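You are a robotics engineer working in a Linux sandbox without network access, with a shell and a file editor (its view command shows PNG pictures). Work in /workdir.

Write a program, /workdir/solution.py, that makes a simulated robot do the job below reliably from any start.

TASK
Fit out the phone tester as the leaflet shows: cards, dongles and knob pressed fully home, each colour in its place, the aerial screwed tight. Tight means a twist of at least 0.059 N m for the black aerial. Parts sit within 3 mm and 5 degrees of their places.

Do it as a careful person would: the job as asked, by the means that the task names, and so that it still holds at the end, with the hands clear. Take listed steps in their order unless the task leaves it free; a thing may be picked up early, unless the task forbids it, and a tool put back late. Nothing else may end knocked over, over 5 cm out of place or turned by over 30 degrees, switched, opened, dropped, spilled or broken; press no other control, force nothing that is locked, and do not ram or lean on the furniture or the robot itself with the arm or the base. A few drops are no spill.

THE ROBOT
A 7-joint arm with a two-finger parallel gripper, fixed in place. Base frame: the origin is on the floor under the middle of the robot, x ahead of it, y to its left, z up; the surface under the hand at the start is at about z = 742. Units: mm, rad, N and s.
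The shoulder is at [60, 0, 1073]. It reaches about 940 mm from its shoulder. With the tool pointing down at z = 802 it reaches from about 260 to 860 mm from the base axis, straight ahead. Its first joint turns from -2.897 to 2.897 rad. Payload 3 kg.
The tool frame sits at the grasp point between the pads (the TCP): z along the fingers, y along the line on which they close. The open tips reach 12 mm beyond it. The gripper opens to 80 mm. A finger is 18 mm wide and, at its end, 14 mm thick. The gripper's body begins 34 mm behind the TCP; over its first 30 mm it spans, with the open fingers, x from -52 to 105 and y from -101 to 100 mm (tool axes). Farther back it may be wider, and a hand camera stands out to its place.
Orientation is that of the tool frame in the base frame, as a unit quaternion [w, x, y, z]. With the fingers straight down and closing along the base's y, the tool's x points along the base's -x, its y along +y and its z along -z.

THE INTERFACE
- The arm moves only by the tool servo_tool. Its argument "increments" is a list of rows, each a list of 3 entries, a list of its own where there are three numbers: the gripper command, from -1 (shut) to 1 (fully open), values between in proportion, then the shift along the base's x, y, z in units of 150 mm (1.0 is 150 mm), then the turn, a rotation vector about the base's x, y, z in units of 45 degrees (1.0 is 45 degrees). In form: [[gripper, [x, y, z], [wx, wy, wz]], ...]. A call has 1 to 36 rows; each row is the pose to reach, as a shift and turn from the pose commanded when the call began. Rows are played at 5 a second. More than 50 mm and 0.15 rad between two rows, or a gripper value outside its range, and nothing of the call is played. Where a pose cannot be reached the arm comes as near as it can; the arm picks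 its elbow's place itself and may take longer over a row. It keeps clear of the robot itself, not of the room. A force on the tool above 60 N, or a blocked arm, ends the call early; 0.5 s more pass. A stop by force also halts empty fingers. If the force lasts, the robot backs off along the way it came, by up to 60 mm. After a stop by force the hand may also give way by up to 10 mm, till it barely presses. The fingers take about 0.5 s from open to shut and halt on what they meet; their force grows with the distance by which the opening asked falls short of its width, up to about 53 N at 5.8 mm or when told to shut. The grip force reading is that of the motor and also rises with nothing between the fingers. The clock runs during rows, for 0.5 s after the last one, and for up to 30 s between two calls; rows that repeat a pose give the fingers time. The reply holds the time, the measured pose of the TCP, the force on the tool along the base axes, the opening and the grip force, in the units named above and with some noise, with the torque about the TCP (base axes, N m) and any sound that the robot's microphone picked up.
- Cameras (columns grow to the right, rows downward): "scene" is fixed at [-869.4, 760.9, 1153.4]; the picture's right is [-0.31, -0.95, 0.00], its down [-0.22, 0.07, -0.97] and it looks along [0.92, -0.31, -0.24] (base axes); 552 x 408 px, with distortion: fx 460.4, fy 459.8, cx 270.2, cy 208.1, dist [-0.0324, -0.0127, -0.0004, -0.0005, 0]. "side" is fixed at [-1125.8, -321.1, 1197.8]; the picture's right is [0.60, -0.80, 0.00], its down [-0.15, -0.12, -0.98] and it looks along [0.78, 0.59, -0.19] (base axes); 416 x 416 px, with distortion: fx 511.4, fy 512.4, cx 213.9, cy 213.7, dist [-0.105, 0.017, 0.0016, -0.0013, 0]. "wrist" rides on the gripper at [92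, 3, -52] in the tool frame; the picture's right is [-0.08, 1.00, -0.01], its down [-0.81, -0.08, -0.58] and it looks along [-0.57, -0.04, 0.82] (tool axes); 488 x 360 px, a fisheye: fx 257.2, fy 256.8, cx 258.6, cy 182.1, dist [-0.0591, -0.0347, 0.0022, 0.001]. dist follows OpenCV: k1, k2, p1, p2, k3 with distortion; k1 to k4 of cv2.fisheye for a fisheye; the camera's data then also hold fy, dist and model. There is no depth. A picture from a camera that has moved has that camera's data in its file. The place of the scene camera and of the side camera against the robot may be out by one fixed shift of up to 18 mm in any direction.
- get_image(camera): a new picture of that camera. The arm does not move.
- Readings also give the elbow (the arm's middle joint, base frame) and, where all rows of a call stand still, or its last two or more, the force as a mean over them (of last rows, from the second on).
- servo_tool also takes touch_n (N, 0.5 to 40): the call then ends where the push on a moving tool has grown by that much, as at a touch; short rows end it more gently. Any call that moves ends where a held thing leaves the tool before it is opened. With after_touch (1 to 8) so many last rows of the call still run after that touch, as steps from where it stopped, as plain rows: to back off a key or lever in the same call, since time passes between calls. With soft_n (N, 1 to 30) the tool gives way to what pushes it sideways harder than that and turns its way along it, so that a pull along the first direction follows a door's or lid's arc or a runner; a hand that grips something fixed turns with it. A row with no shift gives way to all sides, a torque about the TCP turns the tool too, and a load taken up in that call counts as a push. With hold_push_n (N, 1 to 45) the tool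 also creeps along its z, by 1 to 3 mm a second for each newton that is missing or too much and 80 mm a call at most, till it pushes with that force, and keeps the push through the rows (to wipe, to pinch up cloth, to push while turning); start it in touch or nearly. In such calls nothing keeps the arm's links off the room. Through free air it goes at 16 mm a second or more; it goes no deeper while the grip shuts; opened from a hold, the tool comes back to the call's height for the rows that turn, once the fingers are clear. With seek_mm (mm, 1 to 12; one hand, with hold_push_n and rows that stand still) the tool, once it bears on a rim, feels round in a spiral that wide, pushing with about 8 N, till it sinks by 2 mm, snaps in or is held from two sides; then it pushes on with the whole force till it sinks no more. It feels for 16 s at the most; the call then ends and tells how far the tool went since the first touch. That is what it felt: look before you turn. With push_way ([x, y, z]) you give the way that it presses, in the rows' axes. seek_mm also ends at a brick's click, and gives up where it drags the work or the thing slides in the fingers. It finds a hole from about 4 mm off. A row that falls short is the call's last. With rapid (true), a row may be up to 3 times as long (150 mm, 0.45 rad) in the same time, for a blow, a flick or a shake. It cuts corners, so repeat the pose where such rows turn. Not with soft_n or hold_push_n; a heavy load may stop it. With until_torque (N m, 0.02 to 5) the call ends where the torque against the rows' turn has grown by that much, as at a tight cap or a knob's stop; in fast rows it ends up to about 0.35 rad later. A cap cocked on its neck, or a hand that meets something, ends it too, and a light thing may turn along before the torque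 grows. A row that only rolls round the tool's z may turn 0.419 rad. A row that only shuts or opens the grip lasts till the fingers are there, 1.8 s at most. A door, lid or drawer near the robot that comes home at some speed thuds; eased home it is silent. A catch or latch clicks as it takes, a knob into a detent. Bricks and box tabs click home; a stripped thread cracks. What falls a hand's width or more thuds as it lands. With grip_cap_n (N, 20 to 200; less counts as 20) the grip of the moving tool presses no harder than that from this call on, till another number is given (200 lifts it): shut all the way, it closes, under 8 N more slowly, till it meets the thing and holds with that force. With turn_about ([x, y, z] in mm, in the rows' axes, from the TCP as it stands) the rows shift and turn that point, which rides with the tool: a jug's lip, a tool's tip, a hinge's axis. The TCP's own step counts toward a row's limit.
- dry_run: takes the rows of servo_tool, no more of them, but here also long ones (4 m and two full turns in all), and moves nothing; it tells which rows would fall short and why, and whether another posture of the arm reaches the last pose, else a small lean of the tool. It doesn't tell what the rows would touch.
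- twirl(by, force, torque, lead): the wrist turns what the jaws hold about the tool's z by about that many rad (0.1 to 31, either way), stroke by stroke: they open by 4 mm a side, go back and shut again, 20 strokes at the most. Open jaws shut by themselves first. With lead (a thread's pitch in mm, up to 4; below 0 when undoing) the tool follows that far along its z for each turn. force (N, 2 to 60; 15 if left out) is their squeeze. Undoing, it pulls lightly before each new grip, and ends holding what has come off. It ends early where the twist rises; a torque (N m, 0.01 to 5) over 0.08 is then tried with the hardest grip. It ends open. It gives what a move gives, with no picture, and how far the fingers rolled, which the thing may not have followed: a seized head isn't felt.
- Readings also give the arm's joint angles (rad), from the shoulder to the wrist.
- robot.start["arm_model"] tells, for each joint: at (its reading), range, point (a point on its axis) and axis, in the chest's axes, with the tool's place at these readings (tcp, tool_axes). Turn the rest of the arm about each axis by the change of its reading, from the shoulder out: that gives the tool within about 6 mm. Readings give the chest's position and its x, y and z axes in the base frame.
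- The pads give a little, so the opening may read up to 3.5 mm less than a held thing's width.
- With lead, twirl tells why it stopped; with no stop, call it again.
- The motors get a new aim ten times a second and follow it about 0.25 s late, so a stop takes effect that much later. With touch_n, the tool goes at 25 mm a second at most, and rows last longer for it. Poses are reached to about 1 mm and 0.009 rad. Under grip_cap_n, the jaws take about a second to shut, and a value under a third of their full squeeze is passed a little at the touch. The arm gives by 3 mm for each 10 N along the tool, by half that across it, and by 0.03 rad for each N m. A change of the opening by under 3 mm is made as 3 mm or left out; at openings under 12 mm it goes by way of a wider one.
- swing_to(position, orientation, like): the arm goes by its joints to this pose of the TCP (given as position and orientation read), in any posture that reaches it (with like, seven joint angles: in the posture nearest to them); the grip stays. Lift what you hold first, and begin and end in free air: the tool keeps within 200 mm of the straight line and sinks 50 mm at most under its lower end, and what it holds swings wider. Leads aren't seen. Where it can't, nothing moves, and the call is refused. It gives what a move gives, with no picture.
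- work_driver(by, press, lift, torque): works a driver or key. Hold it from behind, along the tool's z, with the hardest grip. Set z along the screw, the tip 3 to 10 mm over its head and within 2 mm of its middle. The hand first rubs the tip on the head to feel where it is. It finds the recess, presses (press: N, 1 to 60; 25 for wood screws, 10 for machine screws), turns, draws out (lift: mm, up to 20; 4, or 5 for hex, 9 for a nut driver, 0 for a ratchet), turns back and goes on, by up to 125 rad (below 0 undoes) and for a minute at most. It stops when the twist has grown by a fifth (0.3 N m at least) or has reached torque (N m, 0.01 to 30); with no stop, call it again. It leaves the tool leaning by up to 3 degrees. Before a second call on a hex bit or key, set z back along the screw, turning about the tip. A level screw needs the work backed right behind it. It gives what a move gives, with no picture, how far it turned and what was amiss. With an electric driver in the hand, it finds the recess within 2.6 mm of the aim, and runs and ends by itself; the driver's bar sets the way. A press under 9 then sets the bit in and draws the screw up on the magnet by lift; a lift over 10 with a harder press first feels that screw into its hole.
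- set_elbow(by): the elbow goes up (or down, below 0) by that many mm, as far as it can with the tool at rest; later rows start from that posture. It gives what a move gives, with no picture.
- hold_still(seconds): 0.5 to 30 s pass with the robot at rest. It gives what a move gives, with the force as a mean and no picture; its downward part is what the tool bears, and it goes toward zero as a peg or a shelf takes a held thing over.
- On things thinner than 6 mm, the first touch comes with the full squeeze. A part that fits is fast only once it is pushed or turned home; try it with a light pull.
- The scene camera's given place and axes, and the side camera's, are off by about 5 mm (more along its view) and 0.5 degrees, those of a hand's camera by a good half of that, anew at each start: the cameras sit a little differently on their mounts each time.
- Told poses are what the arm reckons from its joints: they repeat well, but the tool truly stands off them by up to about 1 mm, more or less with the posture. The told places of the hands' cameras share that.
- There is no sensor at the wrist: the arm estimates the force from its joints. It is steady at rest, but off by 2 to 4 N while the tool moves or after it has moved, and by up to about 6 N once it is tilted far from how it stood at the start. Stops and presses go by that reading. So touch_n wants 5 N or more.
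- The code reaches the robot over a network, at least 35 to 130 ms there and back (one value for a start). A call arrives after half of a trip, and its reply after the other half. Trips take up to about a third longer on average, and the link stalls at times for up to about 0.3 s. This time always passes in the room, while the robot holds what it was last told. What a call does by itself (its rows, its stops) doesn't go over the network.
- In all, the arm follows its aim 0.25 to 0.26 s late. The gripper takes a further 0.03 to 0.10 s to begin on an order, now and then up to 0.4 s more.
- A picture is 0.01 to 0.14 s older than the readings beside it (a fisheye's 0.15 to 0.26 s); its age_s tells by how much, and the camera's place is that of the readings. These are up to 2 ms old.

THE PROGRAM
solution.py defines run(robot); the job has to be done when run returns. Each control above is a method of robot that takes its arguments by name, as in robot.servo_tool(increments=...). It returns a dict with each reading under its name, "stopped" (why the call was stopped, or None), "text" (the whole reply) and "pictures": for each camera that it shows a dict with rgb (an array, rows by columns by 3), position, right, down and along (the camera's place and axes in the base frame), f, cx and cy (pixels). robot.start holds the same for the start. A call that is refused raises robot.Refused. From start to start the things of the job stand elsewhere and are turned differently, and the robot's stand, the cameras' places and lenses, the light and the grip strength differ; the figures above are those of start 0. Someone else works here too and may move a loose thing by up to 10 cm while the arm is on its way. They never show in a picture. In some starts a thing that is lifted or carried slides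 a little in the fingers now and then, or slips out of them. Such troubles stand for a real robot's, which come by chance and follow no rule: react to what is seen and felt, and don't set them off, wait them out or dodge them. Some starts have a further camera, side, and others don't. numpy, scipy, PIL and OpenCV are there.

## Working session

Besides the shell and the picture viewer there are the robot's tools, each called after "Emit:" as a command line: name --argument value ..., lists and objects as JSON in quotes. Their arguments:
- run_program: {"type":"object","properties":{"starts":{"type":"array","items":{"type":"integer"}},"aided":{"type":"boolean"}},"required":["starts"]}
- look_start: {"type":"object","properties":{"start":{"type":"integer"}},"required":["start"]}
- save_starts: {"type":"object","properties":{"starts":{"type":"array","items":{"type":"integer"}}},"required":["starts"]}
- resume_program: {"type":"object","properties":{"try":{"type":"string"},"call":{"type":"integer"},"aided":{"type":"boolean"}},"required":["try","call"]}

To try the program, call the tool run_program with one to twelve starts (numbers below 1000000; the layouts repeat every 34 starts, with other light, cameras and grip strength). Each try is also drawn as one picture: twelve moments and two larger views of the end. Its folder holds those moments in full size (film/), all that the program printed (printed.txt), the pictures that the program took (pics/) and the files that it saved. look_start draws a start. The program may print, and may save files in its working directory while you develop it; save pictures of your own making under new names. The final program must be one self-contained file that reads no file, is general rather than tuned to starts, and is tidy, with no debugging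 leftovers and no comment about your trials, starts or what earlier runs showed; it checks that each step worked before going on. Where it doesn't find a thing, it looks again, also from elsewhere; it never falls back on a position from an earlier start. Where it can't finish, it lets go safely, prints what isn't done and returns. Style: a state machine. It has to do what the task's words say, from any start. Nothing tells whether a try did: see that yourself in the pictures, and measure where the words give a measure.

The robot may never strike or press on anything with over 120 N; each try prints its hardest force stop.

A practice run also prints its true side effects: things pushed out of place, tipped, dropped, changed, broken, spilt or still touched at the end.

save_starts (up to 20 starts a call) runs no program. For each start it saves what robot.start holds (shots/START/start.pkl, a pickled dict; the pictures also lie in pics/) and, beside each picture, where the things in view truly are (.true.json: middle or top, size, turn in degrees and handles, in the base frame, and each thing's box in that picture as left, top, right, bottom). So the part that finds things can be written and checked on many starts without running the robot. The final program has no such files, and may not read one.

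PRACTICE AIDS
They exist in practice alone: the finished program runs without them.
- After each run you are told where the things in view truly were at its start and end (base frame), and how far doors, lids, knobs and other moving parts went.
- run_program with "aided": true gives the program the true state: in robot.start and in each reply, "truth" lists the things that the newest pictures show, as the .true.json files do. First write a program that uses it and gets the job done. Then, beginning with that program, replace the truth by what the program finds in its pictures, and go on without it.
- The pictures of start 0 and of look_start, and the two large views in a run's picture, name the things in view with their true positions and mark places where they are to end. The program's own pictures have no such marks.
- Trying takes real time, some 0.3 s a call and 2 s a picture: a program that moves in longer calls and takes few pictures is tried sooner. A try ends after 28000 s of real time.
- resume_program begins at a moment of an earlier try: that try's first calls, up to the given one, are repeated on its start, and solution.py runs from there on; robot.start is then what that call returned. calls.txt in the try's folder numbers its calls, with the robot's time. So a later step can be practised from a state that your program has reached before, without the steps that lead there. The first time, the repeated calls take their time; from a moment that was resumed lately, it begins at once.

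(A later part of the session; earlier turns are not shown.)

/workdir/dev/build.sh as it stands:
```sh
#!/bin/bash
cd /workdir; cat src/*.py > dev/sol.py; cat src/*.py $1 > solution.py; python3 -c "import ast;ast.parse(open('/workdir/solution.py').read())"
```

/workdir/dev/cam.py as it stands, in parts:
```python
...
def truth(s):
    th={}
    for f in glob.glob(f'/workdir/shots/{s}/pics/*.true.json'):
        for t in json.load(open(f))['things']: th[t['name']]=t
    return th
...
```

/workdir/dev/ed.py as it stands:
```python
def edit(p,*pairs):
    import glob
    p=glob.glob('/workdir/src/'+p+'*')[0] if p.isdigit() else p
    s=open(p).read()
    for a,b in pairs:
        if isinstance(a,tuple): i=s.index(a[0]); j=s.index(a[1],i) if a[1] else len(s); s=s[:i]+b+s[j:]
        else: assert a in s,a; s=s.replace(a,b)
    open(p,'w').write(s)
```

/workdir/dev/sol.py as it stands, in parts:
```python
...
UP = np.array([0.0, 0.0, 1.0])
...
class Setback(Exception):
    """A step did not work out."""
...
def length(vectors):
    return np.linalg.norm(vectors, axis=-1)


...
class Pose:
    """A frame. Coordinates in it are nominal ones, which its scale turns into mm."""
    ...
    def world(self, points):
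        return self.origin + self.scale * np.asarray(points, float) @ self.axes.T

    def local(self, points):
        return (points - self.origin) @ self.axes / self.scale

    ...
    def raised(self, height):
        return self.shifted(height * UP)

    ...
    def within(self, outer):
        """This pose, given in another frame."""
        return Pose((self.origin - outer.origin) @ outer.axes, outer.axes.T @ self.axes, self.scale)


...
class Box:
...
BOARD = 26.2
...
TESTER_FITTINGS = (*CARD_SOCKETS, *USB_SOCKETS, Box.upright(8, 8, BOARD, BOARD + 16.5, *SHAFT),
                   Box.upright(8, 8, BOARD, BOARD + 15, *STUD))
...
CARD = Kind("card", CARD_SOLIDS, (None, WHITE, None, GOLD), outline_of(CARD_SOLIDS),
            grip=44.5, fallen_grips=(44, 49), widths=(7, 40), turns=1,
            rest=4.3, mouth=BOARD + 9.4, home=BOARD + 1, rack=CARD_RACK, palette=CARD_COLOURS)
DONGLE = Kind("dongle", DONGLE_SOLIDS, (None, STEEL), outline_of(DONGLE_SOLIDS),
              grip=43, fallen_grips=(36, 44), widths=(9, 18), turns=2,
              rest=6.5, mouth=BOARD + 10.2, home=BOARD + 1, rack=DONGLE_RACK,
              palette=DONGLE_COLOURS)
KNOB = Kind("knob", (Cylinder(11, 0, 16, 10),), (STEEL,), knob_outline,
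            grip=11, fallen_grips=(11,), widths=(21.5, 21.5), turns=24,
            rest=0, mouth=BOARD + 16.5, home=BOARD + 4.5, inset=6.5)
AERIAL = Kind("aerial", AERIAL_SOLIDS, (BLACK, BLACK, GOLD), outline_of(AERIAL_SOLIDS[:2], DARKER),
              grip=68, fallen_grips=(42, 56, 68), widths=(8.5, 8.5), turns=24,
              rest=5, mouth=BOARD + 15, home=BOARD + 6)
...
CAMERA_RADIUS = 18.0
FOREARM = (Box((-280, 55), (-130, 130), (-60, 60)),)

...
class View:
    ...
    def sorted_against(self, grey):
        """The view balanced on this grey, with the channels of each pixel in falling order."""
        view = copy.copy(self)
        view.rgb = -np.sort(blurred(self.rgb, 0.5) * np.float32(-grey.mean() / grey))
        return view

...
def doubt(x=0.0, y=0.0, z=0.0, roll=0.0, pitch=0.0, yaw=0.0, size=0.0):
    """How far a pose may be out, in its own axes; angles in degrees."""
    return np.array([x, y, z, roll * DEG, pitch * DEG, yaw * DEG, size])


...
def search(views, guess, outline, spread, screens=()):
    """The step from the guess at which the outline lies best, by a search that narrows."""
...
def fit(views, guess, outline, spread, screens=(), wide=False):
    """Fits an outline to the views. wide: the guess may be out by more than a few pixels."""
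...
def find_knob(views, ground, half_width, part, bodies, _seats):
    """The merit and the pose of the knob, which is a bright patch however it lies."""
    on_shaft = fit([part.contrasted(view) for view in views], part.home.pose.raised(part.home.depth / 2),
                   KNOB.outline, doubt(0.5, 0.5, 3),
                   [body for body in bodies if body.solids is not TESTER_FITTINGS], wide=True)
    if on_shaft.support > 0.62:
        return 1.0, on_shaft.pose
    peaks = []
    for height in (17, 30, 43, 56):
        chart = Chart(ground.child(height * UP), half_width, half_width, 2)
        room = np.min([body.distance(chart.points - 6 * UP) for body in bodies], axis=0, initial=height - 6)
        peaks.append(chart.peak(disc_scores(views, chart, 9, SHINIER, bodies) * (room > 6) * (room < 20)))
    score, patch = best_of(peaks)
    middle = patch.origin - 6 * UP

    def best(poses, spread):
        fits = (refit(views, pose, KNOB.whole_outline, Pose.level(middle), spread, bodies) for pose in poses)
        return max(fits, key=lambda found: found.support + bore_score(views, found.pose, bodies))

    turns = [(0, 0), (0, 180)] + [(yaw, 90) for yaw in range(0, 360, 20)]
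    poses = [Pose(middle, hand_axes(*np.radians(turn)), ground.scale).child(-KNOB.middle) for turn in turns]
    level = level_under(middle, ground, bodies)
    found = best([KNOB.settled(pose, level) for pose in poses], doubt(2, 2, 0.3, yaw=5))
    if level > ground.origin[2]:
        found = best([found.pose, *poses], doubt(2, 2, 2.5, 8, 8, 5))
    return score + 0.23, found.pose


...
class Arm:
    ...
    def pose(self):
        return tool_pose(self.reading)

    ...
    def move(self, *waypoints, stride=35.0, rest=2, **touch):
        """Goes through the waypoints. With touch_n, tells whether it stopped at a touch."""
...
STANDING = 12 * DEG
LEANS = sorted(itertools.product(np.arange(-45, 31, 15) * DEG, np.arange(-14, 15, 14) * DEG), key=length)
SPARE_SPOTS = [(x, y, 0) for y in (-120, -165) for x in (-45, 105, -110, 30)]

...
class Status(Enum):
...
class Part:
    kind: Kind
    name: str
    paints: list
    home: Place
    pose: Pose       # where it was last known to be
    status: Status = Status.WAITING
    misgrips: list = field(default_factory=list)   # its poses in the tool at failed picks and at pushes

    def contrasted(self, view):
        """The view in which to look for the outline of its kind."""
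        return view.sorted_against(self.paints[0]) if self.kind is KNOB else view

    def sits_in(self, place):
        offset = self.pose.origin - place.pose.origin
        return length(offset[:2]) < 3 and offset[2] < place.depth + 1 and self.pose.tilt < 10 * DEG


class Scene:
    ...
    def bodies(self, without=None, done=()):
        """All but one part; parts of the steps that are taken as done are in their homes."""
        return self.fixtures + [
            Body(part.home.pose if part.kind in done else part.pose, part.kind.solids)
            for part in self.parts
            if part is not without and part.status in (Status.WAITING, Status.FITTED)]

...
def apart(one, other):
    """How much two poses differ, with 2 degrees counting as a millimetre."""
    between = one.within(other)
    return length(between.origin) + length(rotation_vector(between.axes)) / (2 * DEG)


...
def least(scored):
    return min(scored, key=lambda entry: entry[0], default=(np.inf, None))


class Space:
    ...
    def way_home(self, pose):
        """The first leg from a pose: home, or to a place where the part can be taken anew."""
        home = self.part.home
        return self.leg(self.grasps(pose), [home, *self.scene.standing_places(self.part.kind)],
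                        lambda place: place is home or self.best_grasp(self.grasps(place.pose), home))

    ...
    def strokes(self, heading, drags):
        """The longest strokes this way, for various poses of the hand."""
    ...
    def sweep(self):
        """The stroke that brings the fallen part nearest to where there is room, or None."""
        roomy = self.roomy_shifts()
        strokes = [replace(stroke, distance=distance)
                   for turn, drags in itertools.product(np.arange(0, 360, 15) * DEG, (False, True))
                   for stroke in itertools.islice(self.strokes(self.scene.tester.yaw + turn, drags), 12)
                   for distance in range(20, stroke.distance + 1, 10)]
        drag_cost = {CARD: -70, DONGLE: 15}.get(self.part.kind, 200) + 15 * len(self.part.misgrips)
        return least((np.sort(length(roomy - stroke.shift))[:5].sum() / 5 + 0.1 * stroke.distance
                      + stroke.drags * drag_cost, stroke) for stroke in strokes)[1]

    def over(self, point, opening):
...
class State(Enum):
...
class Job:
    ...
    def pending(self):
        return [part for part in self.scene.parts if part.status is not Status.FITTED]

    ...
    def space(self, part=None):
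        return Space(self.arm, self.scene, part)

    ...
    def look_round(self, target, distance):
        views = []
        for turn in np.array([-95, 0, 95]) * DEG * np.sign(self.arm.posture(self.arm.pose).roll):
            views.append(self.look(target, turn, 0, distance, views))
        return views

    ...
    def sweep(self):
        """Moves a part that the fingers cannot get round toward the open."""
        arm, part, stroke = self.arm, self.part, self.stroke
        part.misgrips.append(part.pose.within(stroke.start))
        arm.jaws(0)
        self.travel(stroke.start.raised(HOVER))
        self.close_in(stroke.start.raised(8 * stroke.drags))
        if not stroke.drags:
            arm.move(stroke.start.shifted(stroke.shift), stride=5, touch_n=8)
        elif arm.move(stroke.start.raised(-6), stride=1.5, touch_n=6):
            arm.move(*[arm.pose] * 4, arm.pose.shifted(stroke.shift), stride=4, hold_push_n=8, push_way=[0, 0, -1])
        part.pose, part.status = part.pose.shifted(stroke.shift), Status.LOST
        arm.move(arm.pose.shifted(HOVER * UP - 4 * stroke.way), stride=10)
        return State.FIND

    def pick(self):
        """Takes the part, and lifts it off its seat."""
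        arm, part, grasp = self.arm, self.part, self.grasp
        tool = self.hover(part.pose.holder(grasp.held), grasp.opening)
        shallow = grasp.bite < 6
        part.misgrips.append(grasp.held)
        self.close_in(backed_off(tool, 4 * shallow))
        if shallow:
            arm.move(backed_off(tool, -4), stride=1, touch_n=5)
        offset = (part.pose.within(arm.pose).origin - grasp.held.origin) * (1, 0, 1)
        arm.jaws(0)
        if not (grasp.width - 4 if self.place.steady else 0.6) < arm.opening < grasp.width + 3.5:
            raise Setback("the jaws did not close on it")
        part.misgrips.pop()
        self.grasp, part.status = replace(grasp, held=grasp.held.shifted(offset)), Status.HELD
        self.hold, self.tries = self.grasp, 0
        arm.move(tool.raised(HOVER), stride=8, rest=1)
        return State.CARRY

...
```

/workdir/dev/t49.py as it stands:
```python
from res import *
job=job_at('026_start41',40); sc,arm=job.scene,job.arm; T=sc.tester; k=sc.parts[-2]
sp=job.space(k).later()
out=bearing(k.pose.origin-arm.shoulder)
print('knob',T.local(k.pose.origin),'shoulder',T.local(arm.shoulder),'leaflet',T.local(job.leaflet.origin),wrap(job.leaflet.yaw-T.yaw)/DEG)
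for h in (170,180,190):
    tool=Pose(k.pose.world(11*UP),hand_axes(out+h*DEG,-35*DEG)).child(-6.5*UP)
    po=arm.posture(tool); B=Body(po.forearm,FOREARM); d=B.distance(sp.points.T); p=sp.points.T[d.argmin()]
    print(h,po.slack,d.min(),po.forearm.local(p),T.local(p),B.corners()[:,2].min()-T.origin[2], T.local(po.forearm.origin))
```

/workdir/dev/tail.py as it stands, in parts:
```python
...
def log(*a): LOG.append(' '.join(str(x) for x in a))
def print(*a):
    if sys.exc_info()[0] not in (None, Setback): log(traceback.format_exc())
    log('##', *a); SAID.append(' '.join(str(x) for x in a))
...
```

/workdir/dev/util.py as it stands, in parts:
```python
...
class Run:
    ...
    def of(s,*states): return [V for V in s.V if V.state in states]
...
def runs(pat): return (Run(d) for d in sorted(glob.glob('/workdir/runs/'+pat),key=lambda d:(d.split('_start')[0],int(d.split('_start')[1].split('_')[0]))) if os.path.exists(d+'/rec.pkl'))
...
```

View /workdir/start0/pics/000_scene.png

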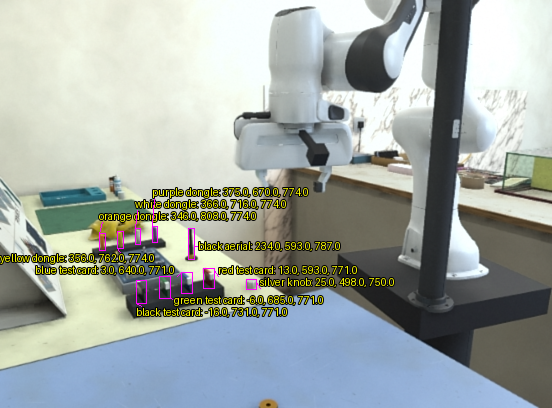

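```bash
cd /workdir && python3 dev/story.py '026*' | cut -c1-420; grep -n "yellow dongle" runs/026_start46/log.txt | grep -v get_i | awk '/PICK|RECOVER|##|#>/' | cut -c1-230 | sed -n 9,40p
```

```text
026_start37
   blue car p0w7 DROP @-182,-72,27t86 p-58w38s slid
   knob p0w20 DROP @238,-133,11t93 p-60w20s slid
   aerial p0w8 DROP @43,-20,32t92(ERR2 s1.24) push60 @46,-87,20t116 p-88w8s IN:notin
026_start41
   black ca p0w7 DROP FI:notfound @-75,-144,3t86 p86w45s>lie @-40,-118,3t86 p38w39s>rest p0w7
   green ca p0w7 DROP @-133,-43,2t86 p86w39s>lie @-40,-118,2t86 p-58w39s>rest slid p0w7
   orange d p10w18 DROP @-65,-151,4t90 p-90w47s>lie @-37,-114,4t90 p-60w18s
   white do p0w9 DROP @37,-105,4t90 p-90w50s>lie @100,-115,4t90 p40w18s
   knob CH:noroom FI:notfound* swing FI:notfound*
   aerial p0w8 DROP @3,-123,6t92 p-78w32s>lie @-48,-108,6t92 p-63w8s
026_start42
   black ca p0w7 DROP FI:notfound @-182,3,31t16 p-7w7
   purple d p-25w9 DROP @136,39,4t90 p165w50s>lie PI:nogrip @134,58,4t90 drag160 @135,-96,4t90 p-90w52s>lie @101,-113,4t90 p48w18s
   knob p0w22 DROP @143,-172,7t0 p0w22
026_start45
   green ca p0w7 DROP @-187,29,27t86 p-45w39s
   yellow d p0w9 DROP @51,-14,30t90 p105w17s>lie @-41,-116,4t90 p-70w18s
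   white do p0w9 CA:slip @119,-25,5t90(ERR2 s1.48) p-75w25s>lie @104,-116,4t90 p40w18s
   purple d p0w9 IN:notin
   knob p0w21 DROP @53,-49,33t4 p-30w21
   aerial p0w8 DROP FI:notfound*
026_start46
   red card p0w7 DROP @-190,4,32t29(ERR2 s1.09) p12w7
   green ca p0w7 DROP @-49,19,51t179 drag50 @-49,19,50t179 drag50 @-49,19,50t179 drag50 @-49,19,50t179 drag50 @-49,19,50t179 drag50 @-55,52,50t179 push20 @-57,139,20t89 p-89w10>lie @-47,-114,20t89 p-72w7>rest p0w7
   yellow d p0w9 DROP @26,-15,31t90(ERR5 s1.4) p105w49s>lie PI:the arm was stopped in row 5: the force  RE:the arm was stopped in row 6: the force  RE:the arm was stopped in row 6: the force  RE:slip
   orange d p5w18 IN:notin slid
   purple d CH:noroom @176,-42,30t1 CH:noroom*
   knob CH:noroom @137,52,8t0 CH:noroom*
   aerial p0w9 DROP @44,-90,38t0 p0w9
026_start48
   green ca p0w7 DROP @-303,-23,2t86 p-58w41s>rest slid p0w7
   knob p0w22 DROP @14,-18,37t85 p-83w27s>lie @107,-118,10t93 p-65w22 IN:notin
   aerial p0w9 DROP @-45,-119,6t92 p122w11s>lie LA:slip @105,-128,6t92 p72w9s slid IN:notin CA:slip swing @73,36,73t0
026_start49
   red card p0w7 DROP @-180,-48,26t86 p-63w38s
   knob p0w20 DROP @143,-129,7t0 p0w20
026_start54
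   blue car p0w7 DROP @-130,54,24t179 drag110 @-142,85,3t86 p-71w44s>lie PI:nogrip @-144,88,3t86 p70w55s>lie CA:slip @-132,-39,3t86 drag70 @-132,-107,3t86 p-58w40s
   black ca p0w7 DROP @-128,-25,3t86 drag90 @-122,-82,2t86 p86w47s>lie @-37,-118,3t86 p-63w40s
   red card p0w7 DROP @-123,-20,6t94 p-165w49s>lie @-36,-118,3t86 p-75w40s
   orange d p0w18 @-40,-34,57t1
   white do p0w9 DROP @64,-102,8t90 p-90w8>lie @100,-118,8t90 p40w9
   aerial p0w9 DROP @133,13,6t92 push130 @134,-1,6t92 push120 @145,-115,6t92 p78w15s>lie @-48,-117,6t92 p-73w9s SC:moved @73,35,73t0
026_start57
   yellow d p-5w9 DROP @131,-28,4t90 p75w43s>lie @-47,-118,4t90 p-72w18s
   white do p40w18 IN:it went down beside its place
   knob p0w22 DROP @54,-105,10t93 p-97w25>lie @96,-133,10t93 p-58w22s
   aerial p5w9 slid SC:nottight @73,36,73t1 SC:nottight @73,35,73t0 SC:nottight @74,35,73t0 SC:nottight @74,36,72t0 SC:nottight
026_start58
   yellow d p0w9 DROP @179,-53,21t90 p-70w19s
   orange d p0w9 PI:moved @174,-93,31t16 p0w9 DROP @80,-103,9t90 p105w15>lie @98,-163,9t90 p38w9
   knob p10w22 DROP FI:notfound* @58,-111,10t93 p-94w27>lie FI:notfound
   aerial p0w9 DROP @-24,-204,6t92 p-68w9s
355:412 PICK yellow dongle servo  t 932.1 [180.2   3.5  85.5] foot[258.1  38.2  14. ] F [-1.2  0.3 -2.9] w 9.0 q7 0.68/0.77 el 22  
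358:## CARRY yellow dongle: it slipped out of the fingers
359:415 RECOVER yellow dongle servo  t 937.6 [-34.1 -28.7  99.9]  F [-0.8  2.1  0.2] w 12.2 q7 -0.33/-0.35 el -6  
360:416 RECOVER yellow dongle servo  t 939.5 [-34.3 -28.7 135.3]  F [-1.1  0.3 -1.7] w 12.2 q7 -0.33/-0.35 el -5  
374:#> found yellow dongle [ 26.7 -15.3  31. ] tilt 90 true (array([-1.1,  1.9, -4.8]), 90) [1.4]
375:#> plan yellow dongle pitch 105 w 49 shallow (array([  76.3, -112. ,    4.1]), 90) cpu 3
376:436 PICK yellow dongle servo  t 976.6 [ 10.9 -33.6 133.4]  F [-0.2  0.   0. ] w 74.9 q7 0.63/0.76 el 34  
377:438 PICK yellow dongle servo  t 979.9 [ 25.1 -22.6  76.9]  F [-0.4 -0.5  2.2] w 74.9 q7 -0.57/-0.40 el -17  
379:440 PICK yellow dongle servo  t 981.2 [ 25.1 -22.6  77. ]  F [-0.2 -0.9  2.6] w 57.0 q7 -0.57/-0.40 el -17  
380:441 PICK yellow dongle servo touch_n t 983.6 [ 25.7 -22.   45. ]  F [-1.9  1.5  1.3] w 57.0 q7 -0.60/-0.39 el -25  
381:442 PICK yellow dongle servo  t 984.8 [ 25.6 -21.7  46.1]  F [-2.8 -0.  -0.1] w 57.0 q7 -0.58/-0.39 el -21  
382:443 PICK yellow dongle servo  t 986.0 [ 25.1 -22.7  45.5]  F [-0.2  0.5  0.9] w 57.0 q7 -0.58/-0.39 el -21  
383:444 PICK yellow dongle servo touch_n t 988.2 [ 25.5 -22.7  41.4]  F [-2.7 -1.2  3.3] w 57.0 q7 -0.59/-0.40 el -22 stopped in row 8: the force on the tool changed by as much as was asked 
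384:445 PICK yellow dongle servo  t 989.6 [ 33.7 -24.9  41.7]  F [10.4  1.8  0.1] w 13.1 q7 -0.60/-0.40 el -23  
385:446 PICK yellow dongle servo  t 991.1 [ 33.5 -24.2  46.7] foot[-65.8  91.1  32.6] F [-10.5  -7.2  20. ] w 12.5 q7 -0.60/-0.41 el -23 stopped in row 5: the force on the tool passed its limit at 73 N (the readings are from after
386:## PICK yellow dongle: the arm was stopped in row 5: the force on the tool passed its limit at 73 N (the readings are from after the stop); the commanded pose is now the measured one
387:447 RECOVER yellow dongle servo  t 992.9 [ 33.5 -24.5  47.8] foot[-66.1  90.8  34. ] F [ 1.9  3.7 -4.2] w 12.5 q7 -0.62/-0.41 el -26 stopped in row 6: the force on the tool passed its limit at 85 N (the readings are from after
388:## RECOVER yellow dongle: the arm was stopped in row 6: the force on the tool passed its limit at 85 N (the readings are from after the stop); the commanded pose is now the measured one
389:448 RECOVER yellow dongle servo  t 994.5 [ 33.4 -24.8  50.4] foot[-66.2  90.5  36.8] F [ 0.7  5.2 -6.8] w 12.2 q7 -0.63/-0.41 el -28 stopped in row 6: the force on the tool passed its limit at 75 N (the readings are from after
390:## RECOVER yellow dongle: the arm was stopped in row 6: the force on the tool passed its limit at 75 N (the readings are from after the stop); the commanded pose is now the measured one
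391:449 RECOVER yellow dongle servo  t 996.0 [ 33.9 -25.7  87.3] foot[-65.8  89.5  73.7] F [-2.1  0.3 -1. ] w 0.0 q7 -0.62/-0.42 el -24 stopped in row 6: the held thing left the tool {'stops so far': '3, the hardest at 85 N'}
392:## RECOVER yellow dongle: it slipped out of the fingers
397:## Not done: yellow dongle, orange dongle, white dongle, purple dongle, knob, aerial.
```

```bash
cd /workdir && python3 - <<'E'
import glob,re,numpy as np
# closing displacement and lift forces at picks
out=[]
for f in sorted(glob.glob('runs/02[0-6]*/log.txt')):
    L=open(f).read().splitlines(); plan=''
    for a,b in zip(L,L[1:]):
        if a.startswith('#> plan'): plan=a
        if ' PICK ' in a and ' PICK ' in b and 'servo' in a and 'servo' in b and a[0]!='#' and b[0]!='#':
            g=lambda l:(np.array(re.search(r'\[([^\]]*)\]',l)[1].split(),float),float(re.search(r' w (\S+)',l)[1]),np.array(re.search(r'F \[([^\]]*)\]',l)[1].split(),float))
            (p,w,F),(q,v,G)=g(a),g(b)
            m=re.search(r' w (\d+)',plan)
            if m and v<w-3 and w<int(m[1])+15: out.append((np.linalg.norm(p-q),np.linalg.norm((G-F)[:2]),f[5:17],plan[8:45],v))
out.sort(reverse=True); print(len(out))
for o in out[:22]: print('%.1f %.1f'%o[:2],*o[2:])
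E
```

```text
568
35.3 2.1 021_start22/ yellow dongle pitch -35 w 20  home cp 0.0
34.6 1.8 021_start4/l aerial pitch 0 w 8  home cpu 1 0.0
34.6 0.7 025_start27/ green card pitch -58 w 41 shallow hom 0.0
34.5 0.5 024_start16/ white dongle pitch 0 w 9  home cpu 2 0.0
29.7 1.6 025_start27/ orange dongle pitch 0 w 9  home cpu 1 0.0
27.3 9.2 026_start54/ blue card pitch 70 w 55 shallow (arra 1.8
16.8 12.5 026_start54/ blue card pitch 70 w 55 shallow (arra 9.4
8.5 13.4 026_start46/ yellow dongle pitch 105 w 49 shallow  13.1
7.4 10.4 026_start45/ white dongle pitch -75 w 25 shallow ( 16.7
7.1 1.7 025_start31/ blue card pitch -112 w 62 shallow (ar 52.3
4.5 0.1 025_start33/ blue card pitch -105 w 53 shallow (ar 9.0
4.3 6.0 025_start27/ yellow dongle pitch -90 w 45 shallow  19.1
3.7 3.4 026_start54/ blue card pitch -71 w 44 shallow (arr 0.0
2.4 3.1 021_start22/ yellow dongle pitch -45 w 10  (array( 0.0
1.7 1.1 025_start6/l knob pitch 138 w 23 shallow (array([- 16.1
1.6 0.9 025_start6/l yellow dongle pitch -75 w 8 shallow ( 0.0
1.4 0.4 025_start27/ green card pitch -71 w 44 shallow (ar 39.5
1.3 2.4 026_start41/ green card pitch 0 w 7  home cpu 1 5.8
1.3 0.9 021_start0/l orange dongle pitch 25 w 18  home cpu 18.5
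1.2 0.2 025_start30/ blue card pitch -122 w 48  (array([ - 41.9
1.2 1.6 026_start45/ yellow dongle pitch -70 w 18 shallow  16.7
1.1 0.6 025_start30/ yellow dongle pitch 0 w 19  home cpu  18.8
```

```bash
cd /workdir && grep -A14 "plan blue card pitch 70 w 55" runs/026_start54/log.txt | grep -v get_i | cut -c1-250 | tail -8; grep -A12 "plan white dongle pitch -75" runs/026_start45/log.txt | grep -v get_i | cut -c1-200 | tail -5;  grep -A12 "plan blue card pitch -112" runs/025_start31/log.txt | grep -v get_i | cut -c1-200 | tail -5
```

```text
126 PICK blue card servo touch_n t 262.1 [-142.6   89.5   14.5]  F [ 2.2 -0.7  2.3] w 63.0 q7 -2.74/-3.13 el -62 stopped in row 9: the force on the tool changed by as much as was asked 
127 PICK blue card servo  t 267.9 [-133.6   93.3   28.2]  F [14.7 -0.5 23.5] w 9.4 q7 -2.77/-3.14 el -67  
128 PICK blue card servo  t 269.4 [-149.4   87.3   49.6] foot[-134.   207.5   36.1] F [ 6.5 -4.6 22.3] w 1.8 q7 -2.75/-3.14 el -63  
130 CARRY blue card servo  t 271.5 [-71.  -69.5  55.9] foot[-35.5  52.1  41.4] F [2.6 0.4 0.5] w 0.0 q7 -2.00/-2.52 el 4 stopped in row 8: the held thing left the tool 
## CARRY blue card: it slipped out of the fingers
131 RECOVER blue card servo  t 272.7 [-70.6 -69.4  55.9]  F [ 1.3 -0.3  0.8] w 11.9 q7 -2.00/-2.52 el 4  
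132 RECOVER blue card servo  t 274.6 [-71.1 -69.3  90.7]  F [ 1.7 -3.4 -0.2] w 11.9 q7 -2.05/-2.51 el -2  
133 FIND blue card servo  t 276.0 [-71.1 -69.3  90.7]  F [ 1.8 -3.6 -0.1] w 80.1 q7 -2.05/-2.51 el -2  
299 PICK white dongle servo touch_n t 536.0 [132.6 -13.1  14.5]  F [-0.  -0.3  2.8] w 32.9 q7 -2.61/-2.70 el -43 stopped in row 7: the force on the tool changed by as much as was asked 
300 PICK white dongle servo  t 537.2 [139.4 -14.5  17.2]  F [10.4  0.7  0.8] w 16.7 q7 -2.61/-2.70 el -41  
301 PICK white dongle servo  t 539.0 [132.  -14.7  48.6] foot[26.6 66.9 35.5] F [11.5 -1.9 -2. ] w 17.0 q7 -2.60/-2.70 el -44  
303 CARRY white dongle servo  t 542.1 [ 109.9 -121.3   32.2] foot[-6.5  2.4 19.8] F [1.1 0.1 1.8] w 17.0 q7 -1.93/-1.77 el -53  
304 LAY white dongle servo touch_n t 543.4 [ 110.5 -121.4   31.1] foot[-5.9  2.1 18.9] F [1.  1.4 2. ] w 17.0 q7 -1.93/-1.77 el -54 stopped in row 4: the force on the tool changed by as much as was as
126 PICK blue card servo  t 230.1 [-123.   -82.8   22.3]  F [ 0.7 -0.3 11.8] w 52.3 q7 0.63/0.98 el 5 stopped in row 1: the force on the tool passed its limit at 60 N (the readings are from after the 
## PICK blue card: the arm was stopped in row 1: the force on the tool passed its limit at 60 N (the readings are from after the stop); the commanded pose is now the measured one
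127 RECOVER blue card servo  t 231.3 [-123.6  -83.6   22.2]  F [-0.5  0.4  2.1] w 64.0 q7 0.63/0.98 el 5  {'stops so far': '1, the hardest at 60 N'}
128 RECOVER blue card servo  t 233.2 [-123.5  -83.1   55.9]  F [ 0.3  1.3 -0.1] w 64.0 q7 0.65/0.97 el 5  {'stops so far': '1, the hardest at 60 N'}
129 FIND blue card servo  t 234.2 [-123.5  -83.1   55.8]  F [ 0.3  1.1 -0.4] w 80.0 q7 0.65/0.97 el 5  {'stops so far': '1, the hardest at 60 N'}
```

```bash
cd /workdir && sed -n 95,278p src/30_vision.py; cat dev/util.py
```

```text
    FAINT = 6.0

    def __init__(self, view, pose, outline, screens=()):
        edges = outline(pose.local(view.eye))
        self.view, self.edges = view, edges.only(view.sees(pose.world(edges.points), screens))
        self.pixels = self.project(pose)
        along = unit(self.project(pose, 0.2 * self.edges.along) - self.pixels)
        outward = self.project(pose, 0.2 * self.edges.outward) - self.pixels
        normals = along[:, ::-1] * (-1, 1)
        self.normals = normals * np.sign((normals * outward).sum(axis=1))[:, None]
        self.targets, self.found = self.pixels, np.zeros(len(self.pixels), bool)

    def project(self, pose, offset=0.0):
        return self.view.project(pose.world(self.edges.points + offset))

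    def scores(self, pose, steps, blur):
        """How much edge the outline lies on after each of these steps."""
        thin = slice(None, None, len(self.pixels) // 120 + 1)
        slopes = np.array([self.project(pose.nudged(1e-3 * way)) - self.project(pose)
                           for way in np.eye(7)])[:, thin] / 1e-3
        pixels = self.project(pose)[thin] + np.tensordot(steps, slopes, 1)
        image, across = blurred(self.view.rgb, blur), (blur + 0.3) * self.normals[thin]
        step = sample(image, pixels - across) - sample(image, pixels + across)
        strength = edge_strength(step, self.edges.tone[thin])
        return (strength / (np.abs(strength) + 25) * sample(self.view.field, pixels)).sum(axis=1)

    def snap(self, reach):
        """Finds the best edge within reach (px) of each point."""
        offsets = np.arange(-reach - 1, reach + 1.01, 0.25)
        lines = self.pixels[:, None] + offsets[:, None] * self.normals[:, None]
        along = (self.normals[:, ::-1] * (-1, 1))[:, None]
        profile = sum(sample(self.view.rgb, lines + k * along) for k in (-1, 0, 1)) / 3
        strength = edge_strength(profile[:, :-6] - profile[:, 6:], self.edges.tone[:, None])
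        before, here, after = strength[:, :-2], strength[:, 1:-1], strength[:, 2:]
        offsets = offsets[4:-4]
        peaks = np.where((here >= before) & (here > after) & (here > self.FAINT), here, 0)
        best = np.arange(len(peaks)), (peaks / (1 + (2 * offsets / reach) ** 2)).argmax(axis=1)
        bend = np.minimum(before[best] - 2 * here[best] + after[best], -1e-6)
        offset = offsets[best[1]] + np.clip(0.125 * (before[best] - after[best]) / bend, -0.2, 0.2)
        self.targets, self.found = self.pixels + offset[:, None] * self.normals, peaks[best] > 0
        return self

    def misses(self, pose):
        return ((self.project(pose) - self.targets) * self.normals).sum(axis=1)[self.found]


def doubt(x=0.0, y=0.0, z=0.0, roll=0.0, pitch=0.0, yaw=0.0, size=0.0):
    """How far a pose may be out, in its own axes; angles in degrees."""
    return np.array([x, y, z, roll * DEG, pitch * DEG, yaw * DEG, size])


def robust_step(misses, spread, tolerance):
    """The step that makes misses(step) small, given the spread that is expected of it."""
    ways = np.diag(spread)[spread > 0]
    amounts = np.zeros(len(ways))
    for _ in range(5):
        now = misses(amounts @ ways)
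        slopes = np.array([misses(amounts @ ways + 0.01 * way) - now for way in ways]) / 0.01
        weighted = slopes * 2 / (1 + (now / tolerance) ** 2)
        amounts -= np.linalg.solve(weighted @ slopes.T + np.eye(len(ways)), weighted @ now + amounts)
    return amounts @ ways


@dataclass(frozen=True, eq=False)
class Fit:
    pose: Pose
    visible: int     # points of the outline,
    support: float   # and the share of them that lie on edges of the pictures
    traces: list

    def sure(self, what, least_support=0.7):
        if self.support < least_support:
            raise Setback(f"{what} was not found")
        return self.pose


def traces_of(views, pose, outline, screens):
    traces = (Trace(view, pose, outline, screens) for view in views)
    return [trace for trace in traces if len(trace.pixels)]


def search(views, guess, outline, spread, screens=()):
    """The step from the guess at which the outline lies best, by a search that narrows."""
    traces = traces_of(views, guess, outline, screens)
    draws, best = np.random.default_rng(0), np.zeros((1, 7))
    for width, blur in ((2.2, 2.0), (0.7, 1.5), (0.3, 1.0), (0.12, 0.7)):
        tries = best[draws.integers(len(best), size=2500)] + draws.uniform(-width, width, (2500, 7))
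        tries = np.vstack([best, tries]) * (spread > 0)
        score = sum(trace.scores(guess, tries * spread, blur) for trace in traces)
        best = tries[np.argsort(0.2 * length(tries) ** 2 - score)[:25]]
    return best[0] * spread


def fit(views, guess, outline, spread, screens=(), wide=False):
    """Fits an outline to the views. wide: the guess may be out by more than a few pixels."""
    pose = guess.nudged(search(views, guess, outline, spread, screens)) if wide else guess
    start = pose
    for reach in (3.5, 2.5, 1.5):
        traces = [trace.snap(reach) for trace in traces_of(views, pose, outline, screens)]
        if traces:
            pose = start.nudged(robust_step(
                lambda step: np.concatenate([t.misses(start.nudged(step)) for t in traces]),
                spread, reach / 4))
    hits = sum((np.abs(trace.misses(pose)) < 1).sum() for trace in traces)
    visible = sum(len(trace.pixels) for trace in traces)
    return Fit(pose, visible, hits / max(visible, 15), traces)


def refit(views, guess, outline, frame, spread, screens=()):
    """A wide fit whose spread is given in another frame than the thing's own."""
    inner = guess.within(frame)
    found = fit(views, frame, lambda eye: outline(inner.local(eye)).placed(inner), spread, screens,
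                wide=True)
    return replace(found, pose=found.pose.carrying(inner))


def best_fit(fits):
    return max(fits, key=lambda found: found.support)


def calibrate(traces, tester, mount):
    """Corrects the camera's mount from traces of the tester, and gives the tester's pose."""
    def misses(step):
        mount.error = step[7:]
        return np.concatenate([trace.misses(tester.nudged(step[:7])) for trace in traces])

    spread = np.concatenate([doubt(20, 20, 20, yaw=5, size=0.1), doubt(1, 1, 1, 0.12, 0.12, 0.12)])
    step = robust_step(misses, spread, 0.7)
    mount.error = step[7:]
    return tester.nudged(step[:7])


class Chart:
    """A grid of points on a plane, on which views can be laid out true to scale."""

    def __init__(self, pose, half_width, half_depth, cell):
        xs, ys = (np.arange(-half, half + cell / 2, cell) for half in (half_width, half_depth))
        self.pose, self.cell = pose, cell
        self.points = pose.world(np.stack([*np.meshgrid(xs, ys), np.zeros((len(ys), len(xs)))], -1))

    def stencil(self, patches, yaw, size):
        """Draws (corners, value) patches about their origin; gives the drawing and its extent."""
        turn = size * rotation(yaw * UP)[:2, :2] / self.cell
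        outlines = [np.array(corners) @ turn.T for corners, _ in patches]
        half = np.ceil(np.abs(np.vstack(outlines)).max(axis=0)).astype(int) + 1
        drawing, extent = np.zeros((2, *(2 * half[::-1] + 1)), np.float32)
        for corners, (_, value) in zip(outlines, patches):
            corners = [np.round(16 * (corners + half)).astype(np.int32)]
            cv2.fillPoly(drawing, corners, float(value), shift=4)
            cv2.fillPoly(extent, corners, 1.0, shift=4)
        return drawing, extent

    def likeness(self, image, seen, patches, yaw=0.0, size=1.0):
        """The correlation of the seen image with the patches, placed at each point."""
        def summed(values, weights):
            return cv2.filter2D(values, -1, weights, borderType=cv2.BORDER_CONSTANT)

        drawing, extent = self.stencil(patches, yaw, size)
        seen = seen.astype(np.float32)
        image = image.astype(np.float32) * seen
        count = np.maximum(summed(seen, extent), 1)
        mean, drawn = summed(image, extent) / count, summed(seen, drawing) / count
        variance = np.maximum(summed(image ** 2, extent) / count - mean ** 2, 0) + 50
        drawn_variance = np.maximum(summed(seen, drawing ** 2) / count - drawn ** 2, 0) + 0.01
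        match = (summed(image, drawing) / count - mean * drawn) / np.sqrt(variance * drawn_variance)
        return match * np.minimum(1.25 * count / extent.sum(), 1)

    def peak(self, scores, yaw=0.0, size=1.0):
        """The best score and the level pose that it stands for."""
        cell = np.unravel_index(scores.argmax(), scores.shape)
        return scores[cell], Pose.level(self.points[cell], self.pose.yaw + yaw, self.pose.scale * size)

    def peaks(self, scores, count, apart):
        """The cells and poses of the best few scores that stand so far apart."""
        for _ in range(count):
            cell = np.unravel_index(scores.argmax(), scores.shape)
            scores = np.where(length(self.points - self.points[cell]) < apart, -np.inf, scores)
            yield cell, replace(self.pose, origin=self.points[cell])


def best_of(scored):
    return max(scored, key=lambda entry: entry[0])


from sol import *
import pickle,time,sys
from cam import save
def draw(V,items,centre=None,half=60,z=4):
    """items: (pose, outline) pairs; crop round centre (world)"""
    im=cv2.resize(V.rgb.astype(np.uint8),None,fx=z,fy=z,interpolation=cv2.INTER_CUBIC)
    for k,(pose,ol) in enumerate(items):
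        e=ol(pose.local(V.eye)); px=V.project(pose.world(e.points))
        for p in px: cv2.circle(im,tuple(np.round((p+.5)*z-.5).astype(int).tolist()),0 if z<3 else 1,[(0,255,0),(255,0,255),(255,255,0)][k%3],-1)
    if centre is not None:
        c=np.round(V.project(centre)*z).astype(int); h=int(half*z); c=np.clip(c,0,[im.shape[1],im.shape[0]])
        im=np.pad(im,((h,h),(h,h),(0,0)))[c[1]:c[1]+2*h,c[0]:c[0]+2*h]
    return np.ascontiguousarray(im[::-1,::-1])
def label(im,t): cv2.putText(im,str(t),(3,14),0,0.5,(255,255,0),1); return im
def sheet(f,ims,cols):
    ims=list(ims)
    while len(ims)%cols: ims.append(ims[0]*0)
    save(f,np.vstack([np.hstack(ims[i:i+cols]) for i in range(0,len(ims),cols)]))
def old(s):
    d=pickle.load(open(f'/workdir/runs/006_start{s}/views.pkl','rb')); m=Mount()
    Vs=[View(v,tool_pose({'position':v['tcp'],'orientation':v['q']}),80,m) for v in d['views']]
    T=spot_tester(Vs[0]); use=Vs[:2]+Vs[4:11]
    for k in range(2):
        tr=[t for V in use for t in fit([V],T,tester_outline,doubt(5,5,5,yaw=1) if k==0 else doubt(1,1,1),wide=k==0).traces]
        T=calibrate(tr,T,m)
    return Vs,T,{t['name']:t for t in d['truth']}
np.set_printoptions(precision=2,suppress=True,linewidth=170)
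import glob,os
class Run:
    def __init__(s,d):
        s.name=os.path.basename(d.rstrip('/')); s.d=D=pickle.load(open(d+'/rec.pkl','rb')); st=D['start']
        s.mount=Mount(); s.mount.error=D['mount']; s.cam=told_camera(st['pictures']['wrist']).within(tool_pose(st))
        P=lambda v:v and Pose(**v)
        s.tester=P(D['tester']); s.leaflet=P(D['leaflet']); s.racks={k:P(v) for k,v in D['racks'].items()}
        s.K={k.name:k for k in (CARD,DONGLE,KNOB,AERIAL)}; s.V=[]; s.truth0={t['name']:t for t in st.get('truth',[])}
        for r in D['rec']:
            V=View(r['pic'],told_camera(r['pic']).holder(s.cam),r['width'],s.mount)
            V.n,V.state,V.part,V.held,V.pose,V.home,V.width=r['n'],r['state'],r['part'],P(r['held']),P(r['pose']),P(r['home']),r['width']
            V.truth={short(t['name']):t for t in r['truth'] or []}; V.kind=V.part and s.K[V.part.split()[-1]]; s.V.append(V)
            V.paints,V.visit,V.parts=r.get('paints'),r.get('visit'),r.get('parts'); V.bodies=[Body(P(p),eval(n)) for p,n in r.get('bodies',[])]
        s.truth0={short(n):t for n,t in s.truth0.items()}
        for V in s.of('SURVEY','LOCATE','READ','INVENTORY'): s.truth0={**V.truth,**s.truth0}
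    def of(s,*states): return [V for V in s.V if V.state in states]
def short(n): return n.replace(' test','').replace('silver ','').replace('black aerial','aerial')
def runs(pat): return (Run(d) for d in sorted(glob.glob('/workdir/runs/'+pat),key=lambda d:(d.split('_start')[0],int(d.split('_start')[1].split('_')[0]))) if os.path.exists(d+'/rec.pkl'))
from cam import grid
def orth(V,P,ra,rb,res,y=0,st=10):
    A,B=np.meshgrid(np.arange(ra[0],ra[1],res),np.arange(rb[1],rb[0],-res))
    im=cv2.remap(V.rgb,V.project(P.world(np.stack([A,A*0+y,B],-1))).astype(np.float32),None,cv2.INTER_CUBIC)
    return grid((255*(np.clip(im,0,255)/255)**.7).astype(np.uint8),ra,rb,res,st)
```

```bash
cd /workdir/dev && python3 - <<'E'
from ed import edit
edit('20',("FOREARM = (Box((-280, 55), (-130, 130), (-60, 60)),)",
"FOREARM = tuple(Box((-280, end), (-130, 130), (-half, half)) for end, half in ((20, 58), (37, 48), (48, 37), (54, 20)))"))
edit('40',("return score + 0.23, found.pose","return score + 0.38, found.pose"))
edit('60',
("""    misgrips: list = field(default_factory=list)   # its poses in the tool at failed picks and at pushes
""","""    misgrips: list = field(default_factory=list)   # its poses in the tool at failed picks and at strokes
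    strokes: list = field(default_factory=list)    # (its pose, the stroke) for those that it has had
"""),
("""        drag_cost = {CARD: -70, DONGLE: 15}.get(self.part.kind, 200) + 15 * len(self.part.misgrips)
        return least((np.sort(length(roomy - stroke.shift))[:5].sum() / 5 + 0.1 * stroke.distance
                      + stroke.drags * drag_cost, stroke) for stroke in strokes)[1]
""","""        futile = Counter(stroke.drags for pose, stroke in self.part.strokes if apart(pose, self.part.pose) < 12)
        return least((np.sort(length(roomy - stroke.shift))[:5].sum() / 5 + 0.1 * stroke.distance
                      + stroke.drags * DRAG_COSTS[self.part.kind] + 100 * futile[stroke.drags], stroke)
                     for stroke in strokes)[1]
"""),
("SPARE_SPOTS = [","DRAG_COSTS = {CARD: -70, DONGLE: 15, KNOB: 200, AERIAL: 200}    # round parts roll from under a finger\nSPARE_SPOTS = ["))
edit('70',
("""        part.misgrips.append(part.pose.within(stroke.start))
""","""        part.misgrips.append(part.pose.within(stroke.start))
        part.strokes.append((part.pose, stroke))
"""),
("""            raise Setback("the jaws did not close on it")
""","""            raise Setback("the jaws did not close on it")
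        if part.pose.tilt > STANDING and arm.move(arm.pose.raised(15), stride=2, touch_n=20):
            raise Setback("the jaws have caught something fixed")
"""))
E
./build.sh tail.py 2>/dev/null || (cd .. && dev/build.sh dev/tail.py); python3 t49.py
cat > t50.py <<'E'
from util import *
import itertools
res={}
for R in runs(sys.argv[1]):
    homes={p[1]:Pose(**p[2]) for p in R.d['parts']}; paints={p[1]:p[5] for p in R.d['parts']}; n=0
    for vis,g in itertools.groupby(R.of('FIND'),lambda V:V.visit):
        g=list(g)[:3]; A=g[0]
        if len(g)<3 or length(R.tester.local(A.pose.origin)[:2])>130 or n>2: continue
        n+=1
        for name,H in homes.items():
            k=R.K[name.split()[-1]]; tr=[V.truth[name] for V in g if name in V.truth]
            there=bool(tr) and length(H.world(k.top/2*UP)-tr[0]['centre'])<3.5
            if tr and not there and length(H.world(k.top/2*UP)-tr[0]['centre'])<40: continue
            scr=[b for b in A.bodies if length(b.pose.origin-H.origin)>8 and not (k is KNOB and b.solids is TESTER_FITTINGS)]
            vs=[V.sorted_against(paints[name][0]) for V in g] if k is KNOB else g
            f=fit(vs,H,k.outline,doubt(.6,.6,.8),scr,wide=True)
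            res.setdefault((k.name,there),[]).append((round(f.support,2),f.visible,R.name[1:3]+R.name[9:],name[:3]))
for k,v in sorted(res.items()):
    v.sort(reverse=not k[1]); print(k,len(v),'median',v[len(v)//2][0],*v[:5])
E
timeout 550 python3 t50.py '02[56]*'
```

```text
knob [250.5   26.45   0.  ] shoulder [-367.3  -637.88  336.89] leaflet [-25.09 191.6   -0.42] -15.26583325058125
170 -0.004631513146364341 3.9879366538930583 [ 38.62 119.14 -51.65] [ 27.9  -29.62  76.1 ] 78.04794085888193 [ 114.14 -116.58  142.11]
180 0.39192190578402614 0.8943697651938933 [ 36.72 118.64 -48.89] [ 27.9 -34.   76.1] 74.69208956924331 [ 114.44 -119.85  138.77]
190 -0.004631513146402237 4.056683126833862 [ 39.89 115.2  -50.84] [ 36.1 -34.   76.1] 78.04794085888193 [ 117.72 -119.92  142.11]
('aerial', np.False_) 43 median 0.08 (np.float64(0.25), 174, '2533', 'aer') (np.float64(0.22), 189, '2642', 'aer') (np.float64(0.16), 188, '2533', 'aer') (np.float64(0.14), 132, '2526', 'aer') (np.float64(0.13), 179, '2637', 'aer')
('card', np.False_) 36 median 0.3 (np.float64(0.55), 183, '2533', 'bla') (np.float64(0.47), 183, '2533', 'gre') (np.float64(0.45), 193, '2654', 'blu') (np.float64(0.42), 191, '2530', 'gre') (np.float64(0.4), 181, '2533', 'red')
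('card', np.True_) 156 median 0.82 (np.float64(0.62), 202, '2646', 'red') (np.float64(0.67), 149, '2528', 'gre') (np.float64(0.68), 183, '2532', 'red') (np.float64(0.69), 189, '2531', 'gre') (np.float64(0.7), 91, '2531', 'blu')
('dongle', np.False_) 95 median 0.37 (np.float64(0.58), 127, '2530', 'ora') (np.float64(0.55), 130, '2530', 'pur') (np.float64(0.54), 127, '2533', 'yel') (np.float64(0.54), 120, '2533', 'pur') (np.float64(0.53), 120, '2510', 'pur')
('dongle', np.True_) 93 median 0.93 (np.float64(0.77), 111, '2510', 'yel') (np.float64(0.78), 117, '2648', 'pur') (np.float64(0.8), 118, '2532', 'pur') (np.float64(0.8), 120, '2510', 'ora') (np.float64(0.81), 113, '2648', 'yel')
('knob', np.False_) 26 median 0.16 (np.float64(0.23), 78, '2654', 'kno') (np.float64(0.21), 90, '2530', 'kno') (np.float64(0.2), 90, '2533', 'kno') (np.float64(0.2), 90, '2527', 'kno') (np.float64(0.19), 81, '2645', 'kno')
('knob', np.True_) 8 median 0.8 (np.float64(0.59), 78, '2532', 'kno') (np.float64(0.7), 81, '2637', 'kno') (np.float64(0.75), 83, '2637', 'kno') (np.float64(0.78), 76, '2528', 'kno') (np.float64(0.8), 90, '2657', 'kno')
```

```bash
cd /workdir/dev && python3 - <<'E'
from ed import edit
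edit('70',
("""                self.stroke = not leg and part.pose.tilt > STANDING and space.sweep()
""","""                self.stroke = not leg and (is_due or part.pose.tilt > STANDING) and space.sweep()
"""),
("""            leg = part.kind is pending[0].kind and space.way_home(part.pose)
""","""            is_due = part.kind is pending[0].kind
            leg = is_due and space.way_home(part.pose)
"""),
("""            raise Setback("there is no room to grasp it")
        return State.WITHDRAW
""","""            raise Setback("there is no room to grasp it")
        return State.WITHDRAW if self.checked else State.CHECK
"""),
("    RECOVER = auto()\n","    CHECK = auto()\n    RECOVER = auto()\n"),
("self.tries, self.just_found = 0, None","self.tries, self.just_found, self.checked = 0, None, False"),
("""    def recover(self):
""",'''    def check(self):
        """Looks the tester over once all is fitted. A part that is not seen in its home is looked for."""
        self.checked = True
        views = self.look_round(self.scene.tester.world((0, 0, BOARD + 20)), 250)
        for part in self.scene.parts:
            if fit_in_home(views, part, self.scene.bodies(part)).support < 0.5:
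                part.status = Status.LOST
        return State.CHOOSE

    def recover(self):
'''))
edit('40',
("""    on_shaft = fit([part.contrasted(view) for view in views], part.home.pose.raised(part.home.depth / 2),
                   KNOB.outline, doubt(0.5, 0.5, 3),
                   [body for body in bodies if body.solids is not TESTER_FITTINGS], wide=True)
""","""    on_shaft = fit_in_home(views, part, bodies, part.home.depth)
"""),
("def find_knob(",'''def fit_in_home(views, part, bodies, most_rise=2.0):
    """The fit of a part that stands in its home, or up to so much higher."""
    screens = [body for body in bodies if part.kind is not KNOB or body.solids is not TESTER_FITTINGS]
    return fit([part.contrasted(view) for view in views], part.home.pose.raised(most_rise / 2),
               part.kind.outline, doubt(0.5, 0.5, most_rise / 4), screens, wide=True)


def find_knob('''))
E
cd .. && dev/build.sh dev/tail.py; cd dev; cat fcol.py t41.py hard.txt; ls fv | wc -l
```

```text
# stores FIND visits as small pickles in fv/
from fb import *
os.makedirs('fv',exist_ok=True)
for R,Vs,part,seats,c,t in visits(sys.argv[1],1):
    B=[(b.pose,next((k for k,v in vars(sys.modules['sol']).items() if v is b.solids),'KNOB.solids')) for b in Vs[0].bodies]
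    vs=[]
    for V in Vs:
        W=View.__new__(View); W.__dict__={k:getattr(V,k) for k in ('told','tool','mount','focal','centre','lens','hand')}; W.rgb=V.rgb.astype(np.uint8); W.field=V.field.astype(np.uint8); vs.append(W)
    pickle.dump((R.tester,vs,B,(part.kind.name,part.name,part.paints,part.home,part.pose),seats,c,t),open(f"fv/{R.name.replace('start','')}_{Vs[0].n}_{part.name.replace(' ','-')}.pkl",'wb'))
from fv import *
import sol
for C in load(sys.argv[4],*map(int,sys.argv[1:4])):
    if C.kind is KNOB: continue
    o=[]; t0=time.time(); keep=[]
    for vs,g,hw in [(C.Vs[:3],C.part.pose.origin,160),(C.close,C.c,65)]:
        sol.NOTE.clear(); m,P=find_part(vs,C.g(g),hw,C.part,C.B,C.seats); N=sol.NOTE
        dt=abs(min(P.tilt,np.pi-P.tilt)/DEG-min(C.t["tilt"],180-C.t["tilt"])); keep.append([(s,h,cr,C.err(Q),Q.tilt/DEG-C.t['tilt'],h0,C.err(Q0)) for s,h,cr,Q,h0,Q0 in N])
        o.append('!'*int(C.err(P)>3 or dt>5)+'e%.0f d%.0f m%.2f '%(C.err(P),dt,m)+' '.join('%.0f:%.1f,%.1f'%(C.err(n[5]),n[4],n[0]) for n in N[:3]))
    pickle.dump(keep,open(f'/tmp/fv_{C.name}.pkl','wb'))
    if os.environ.get('ALL') or '!' in ''.join(o): print(C.name[1:],C.t['tilt'],' | '.join(o),round(time.time()-t0),flush=True)
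024_18_47_*,024_25_43_*,025_10_79_*,025_28_145*,025_30_78_*,025_33_307*,024_16_1255*,021_9_503*,025_29_68_*,021_1_199*,021_22_299*,025_30_340*,025_27_711*,025_27_769*,025_26_131*,025_30_503*,025_6_118*,025_27_485*,021_4_*black*
180
```

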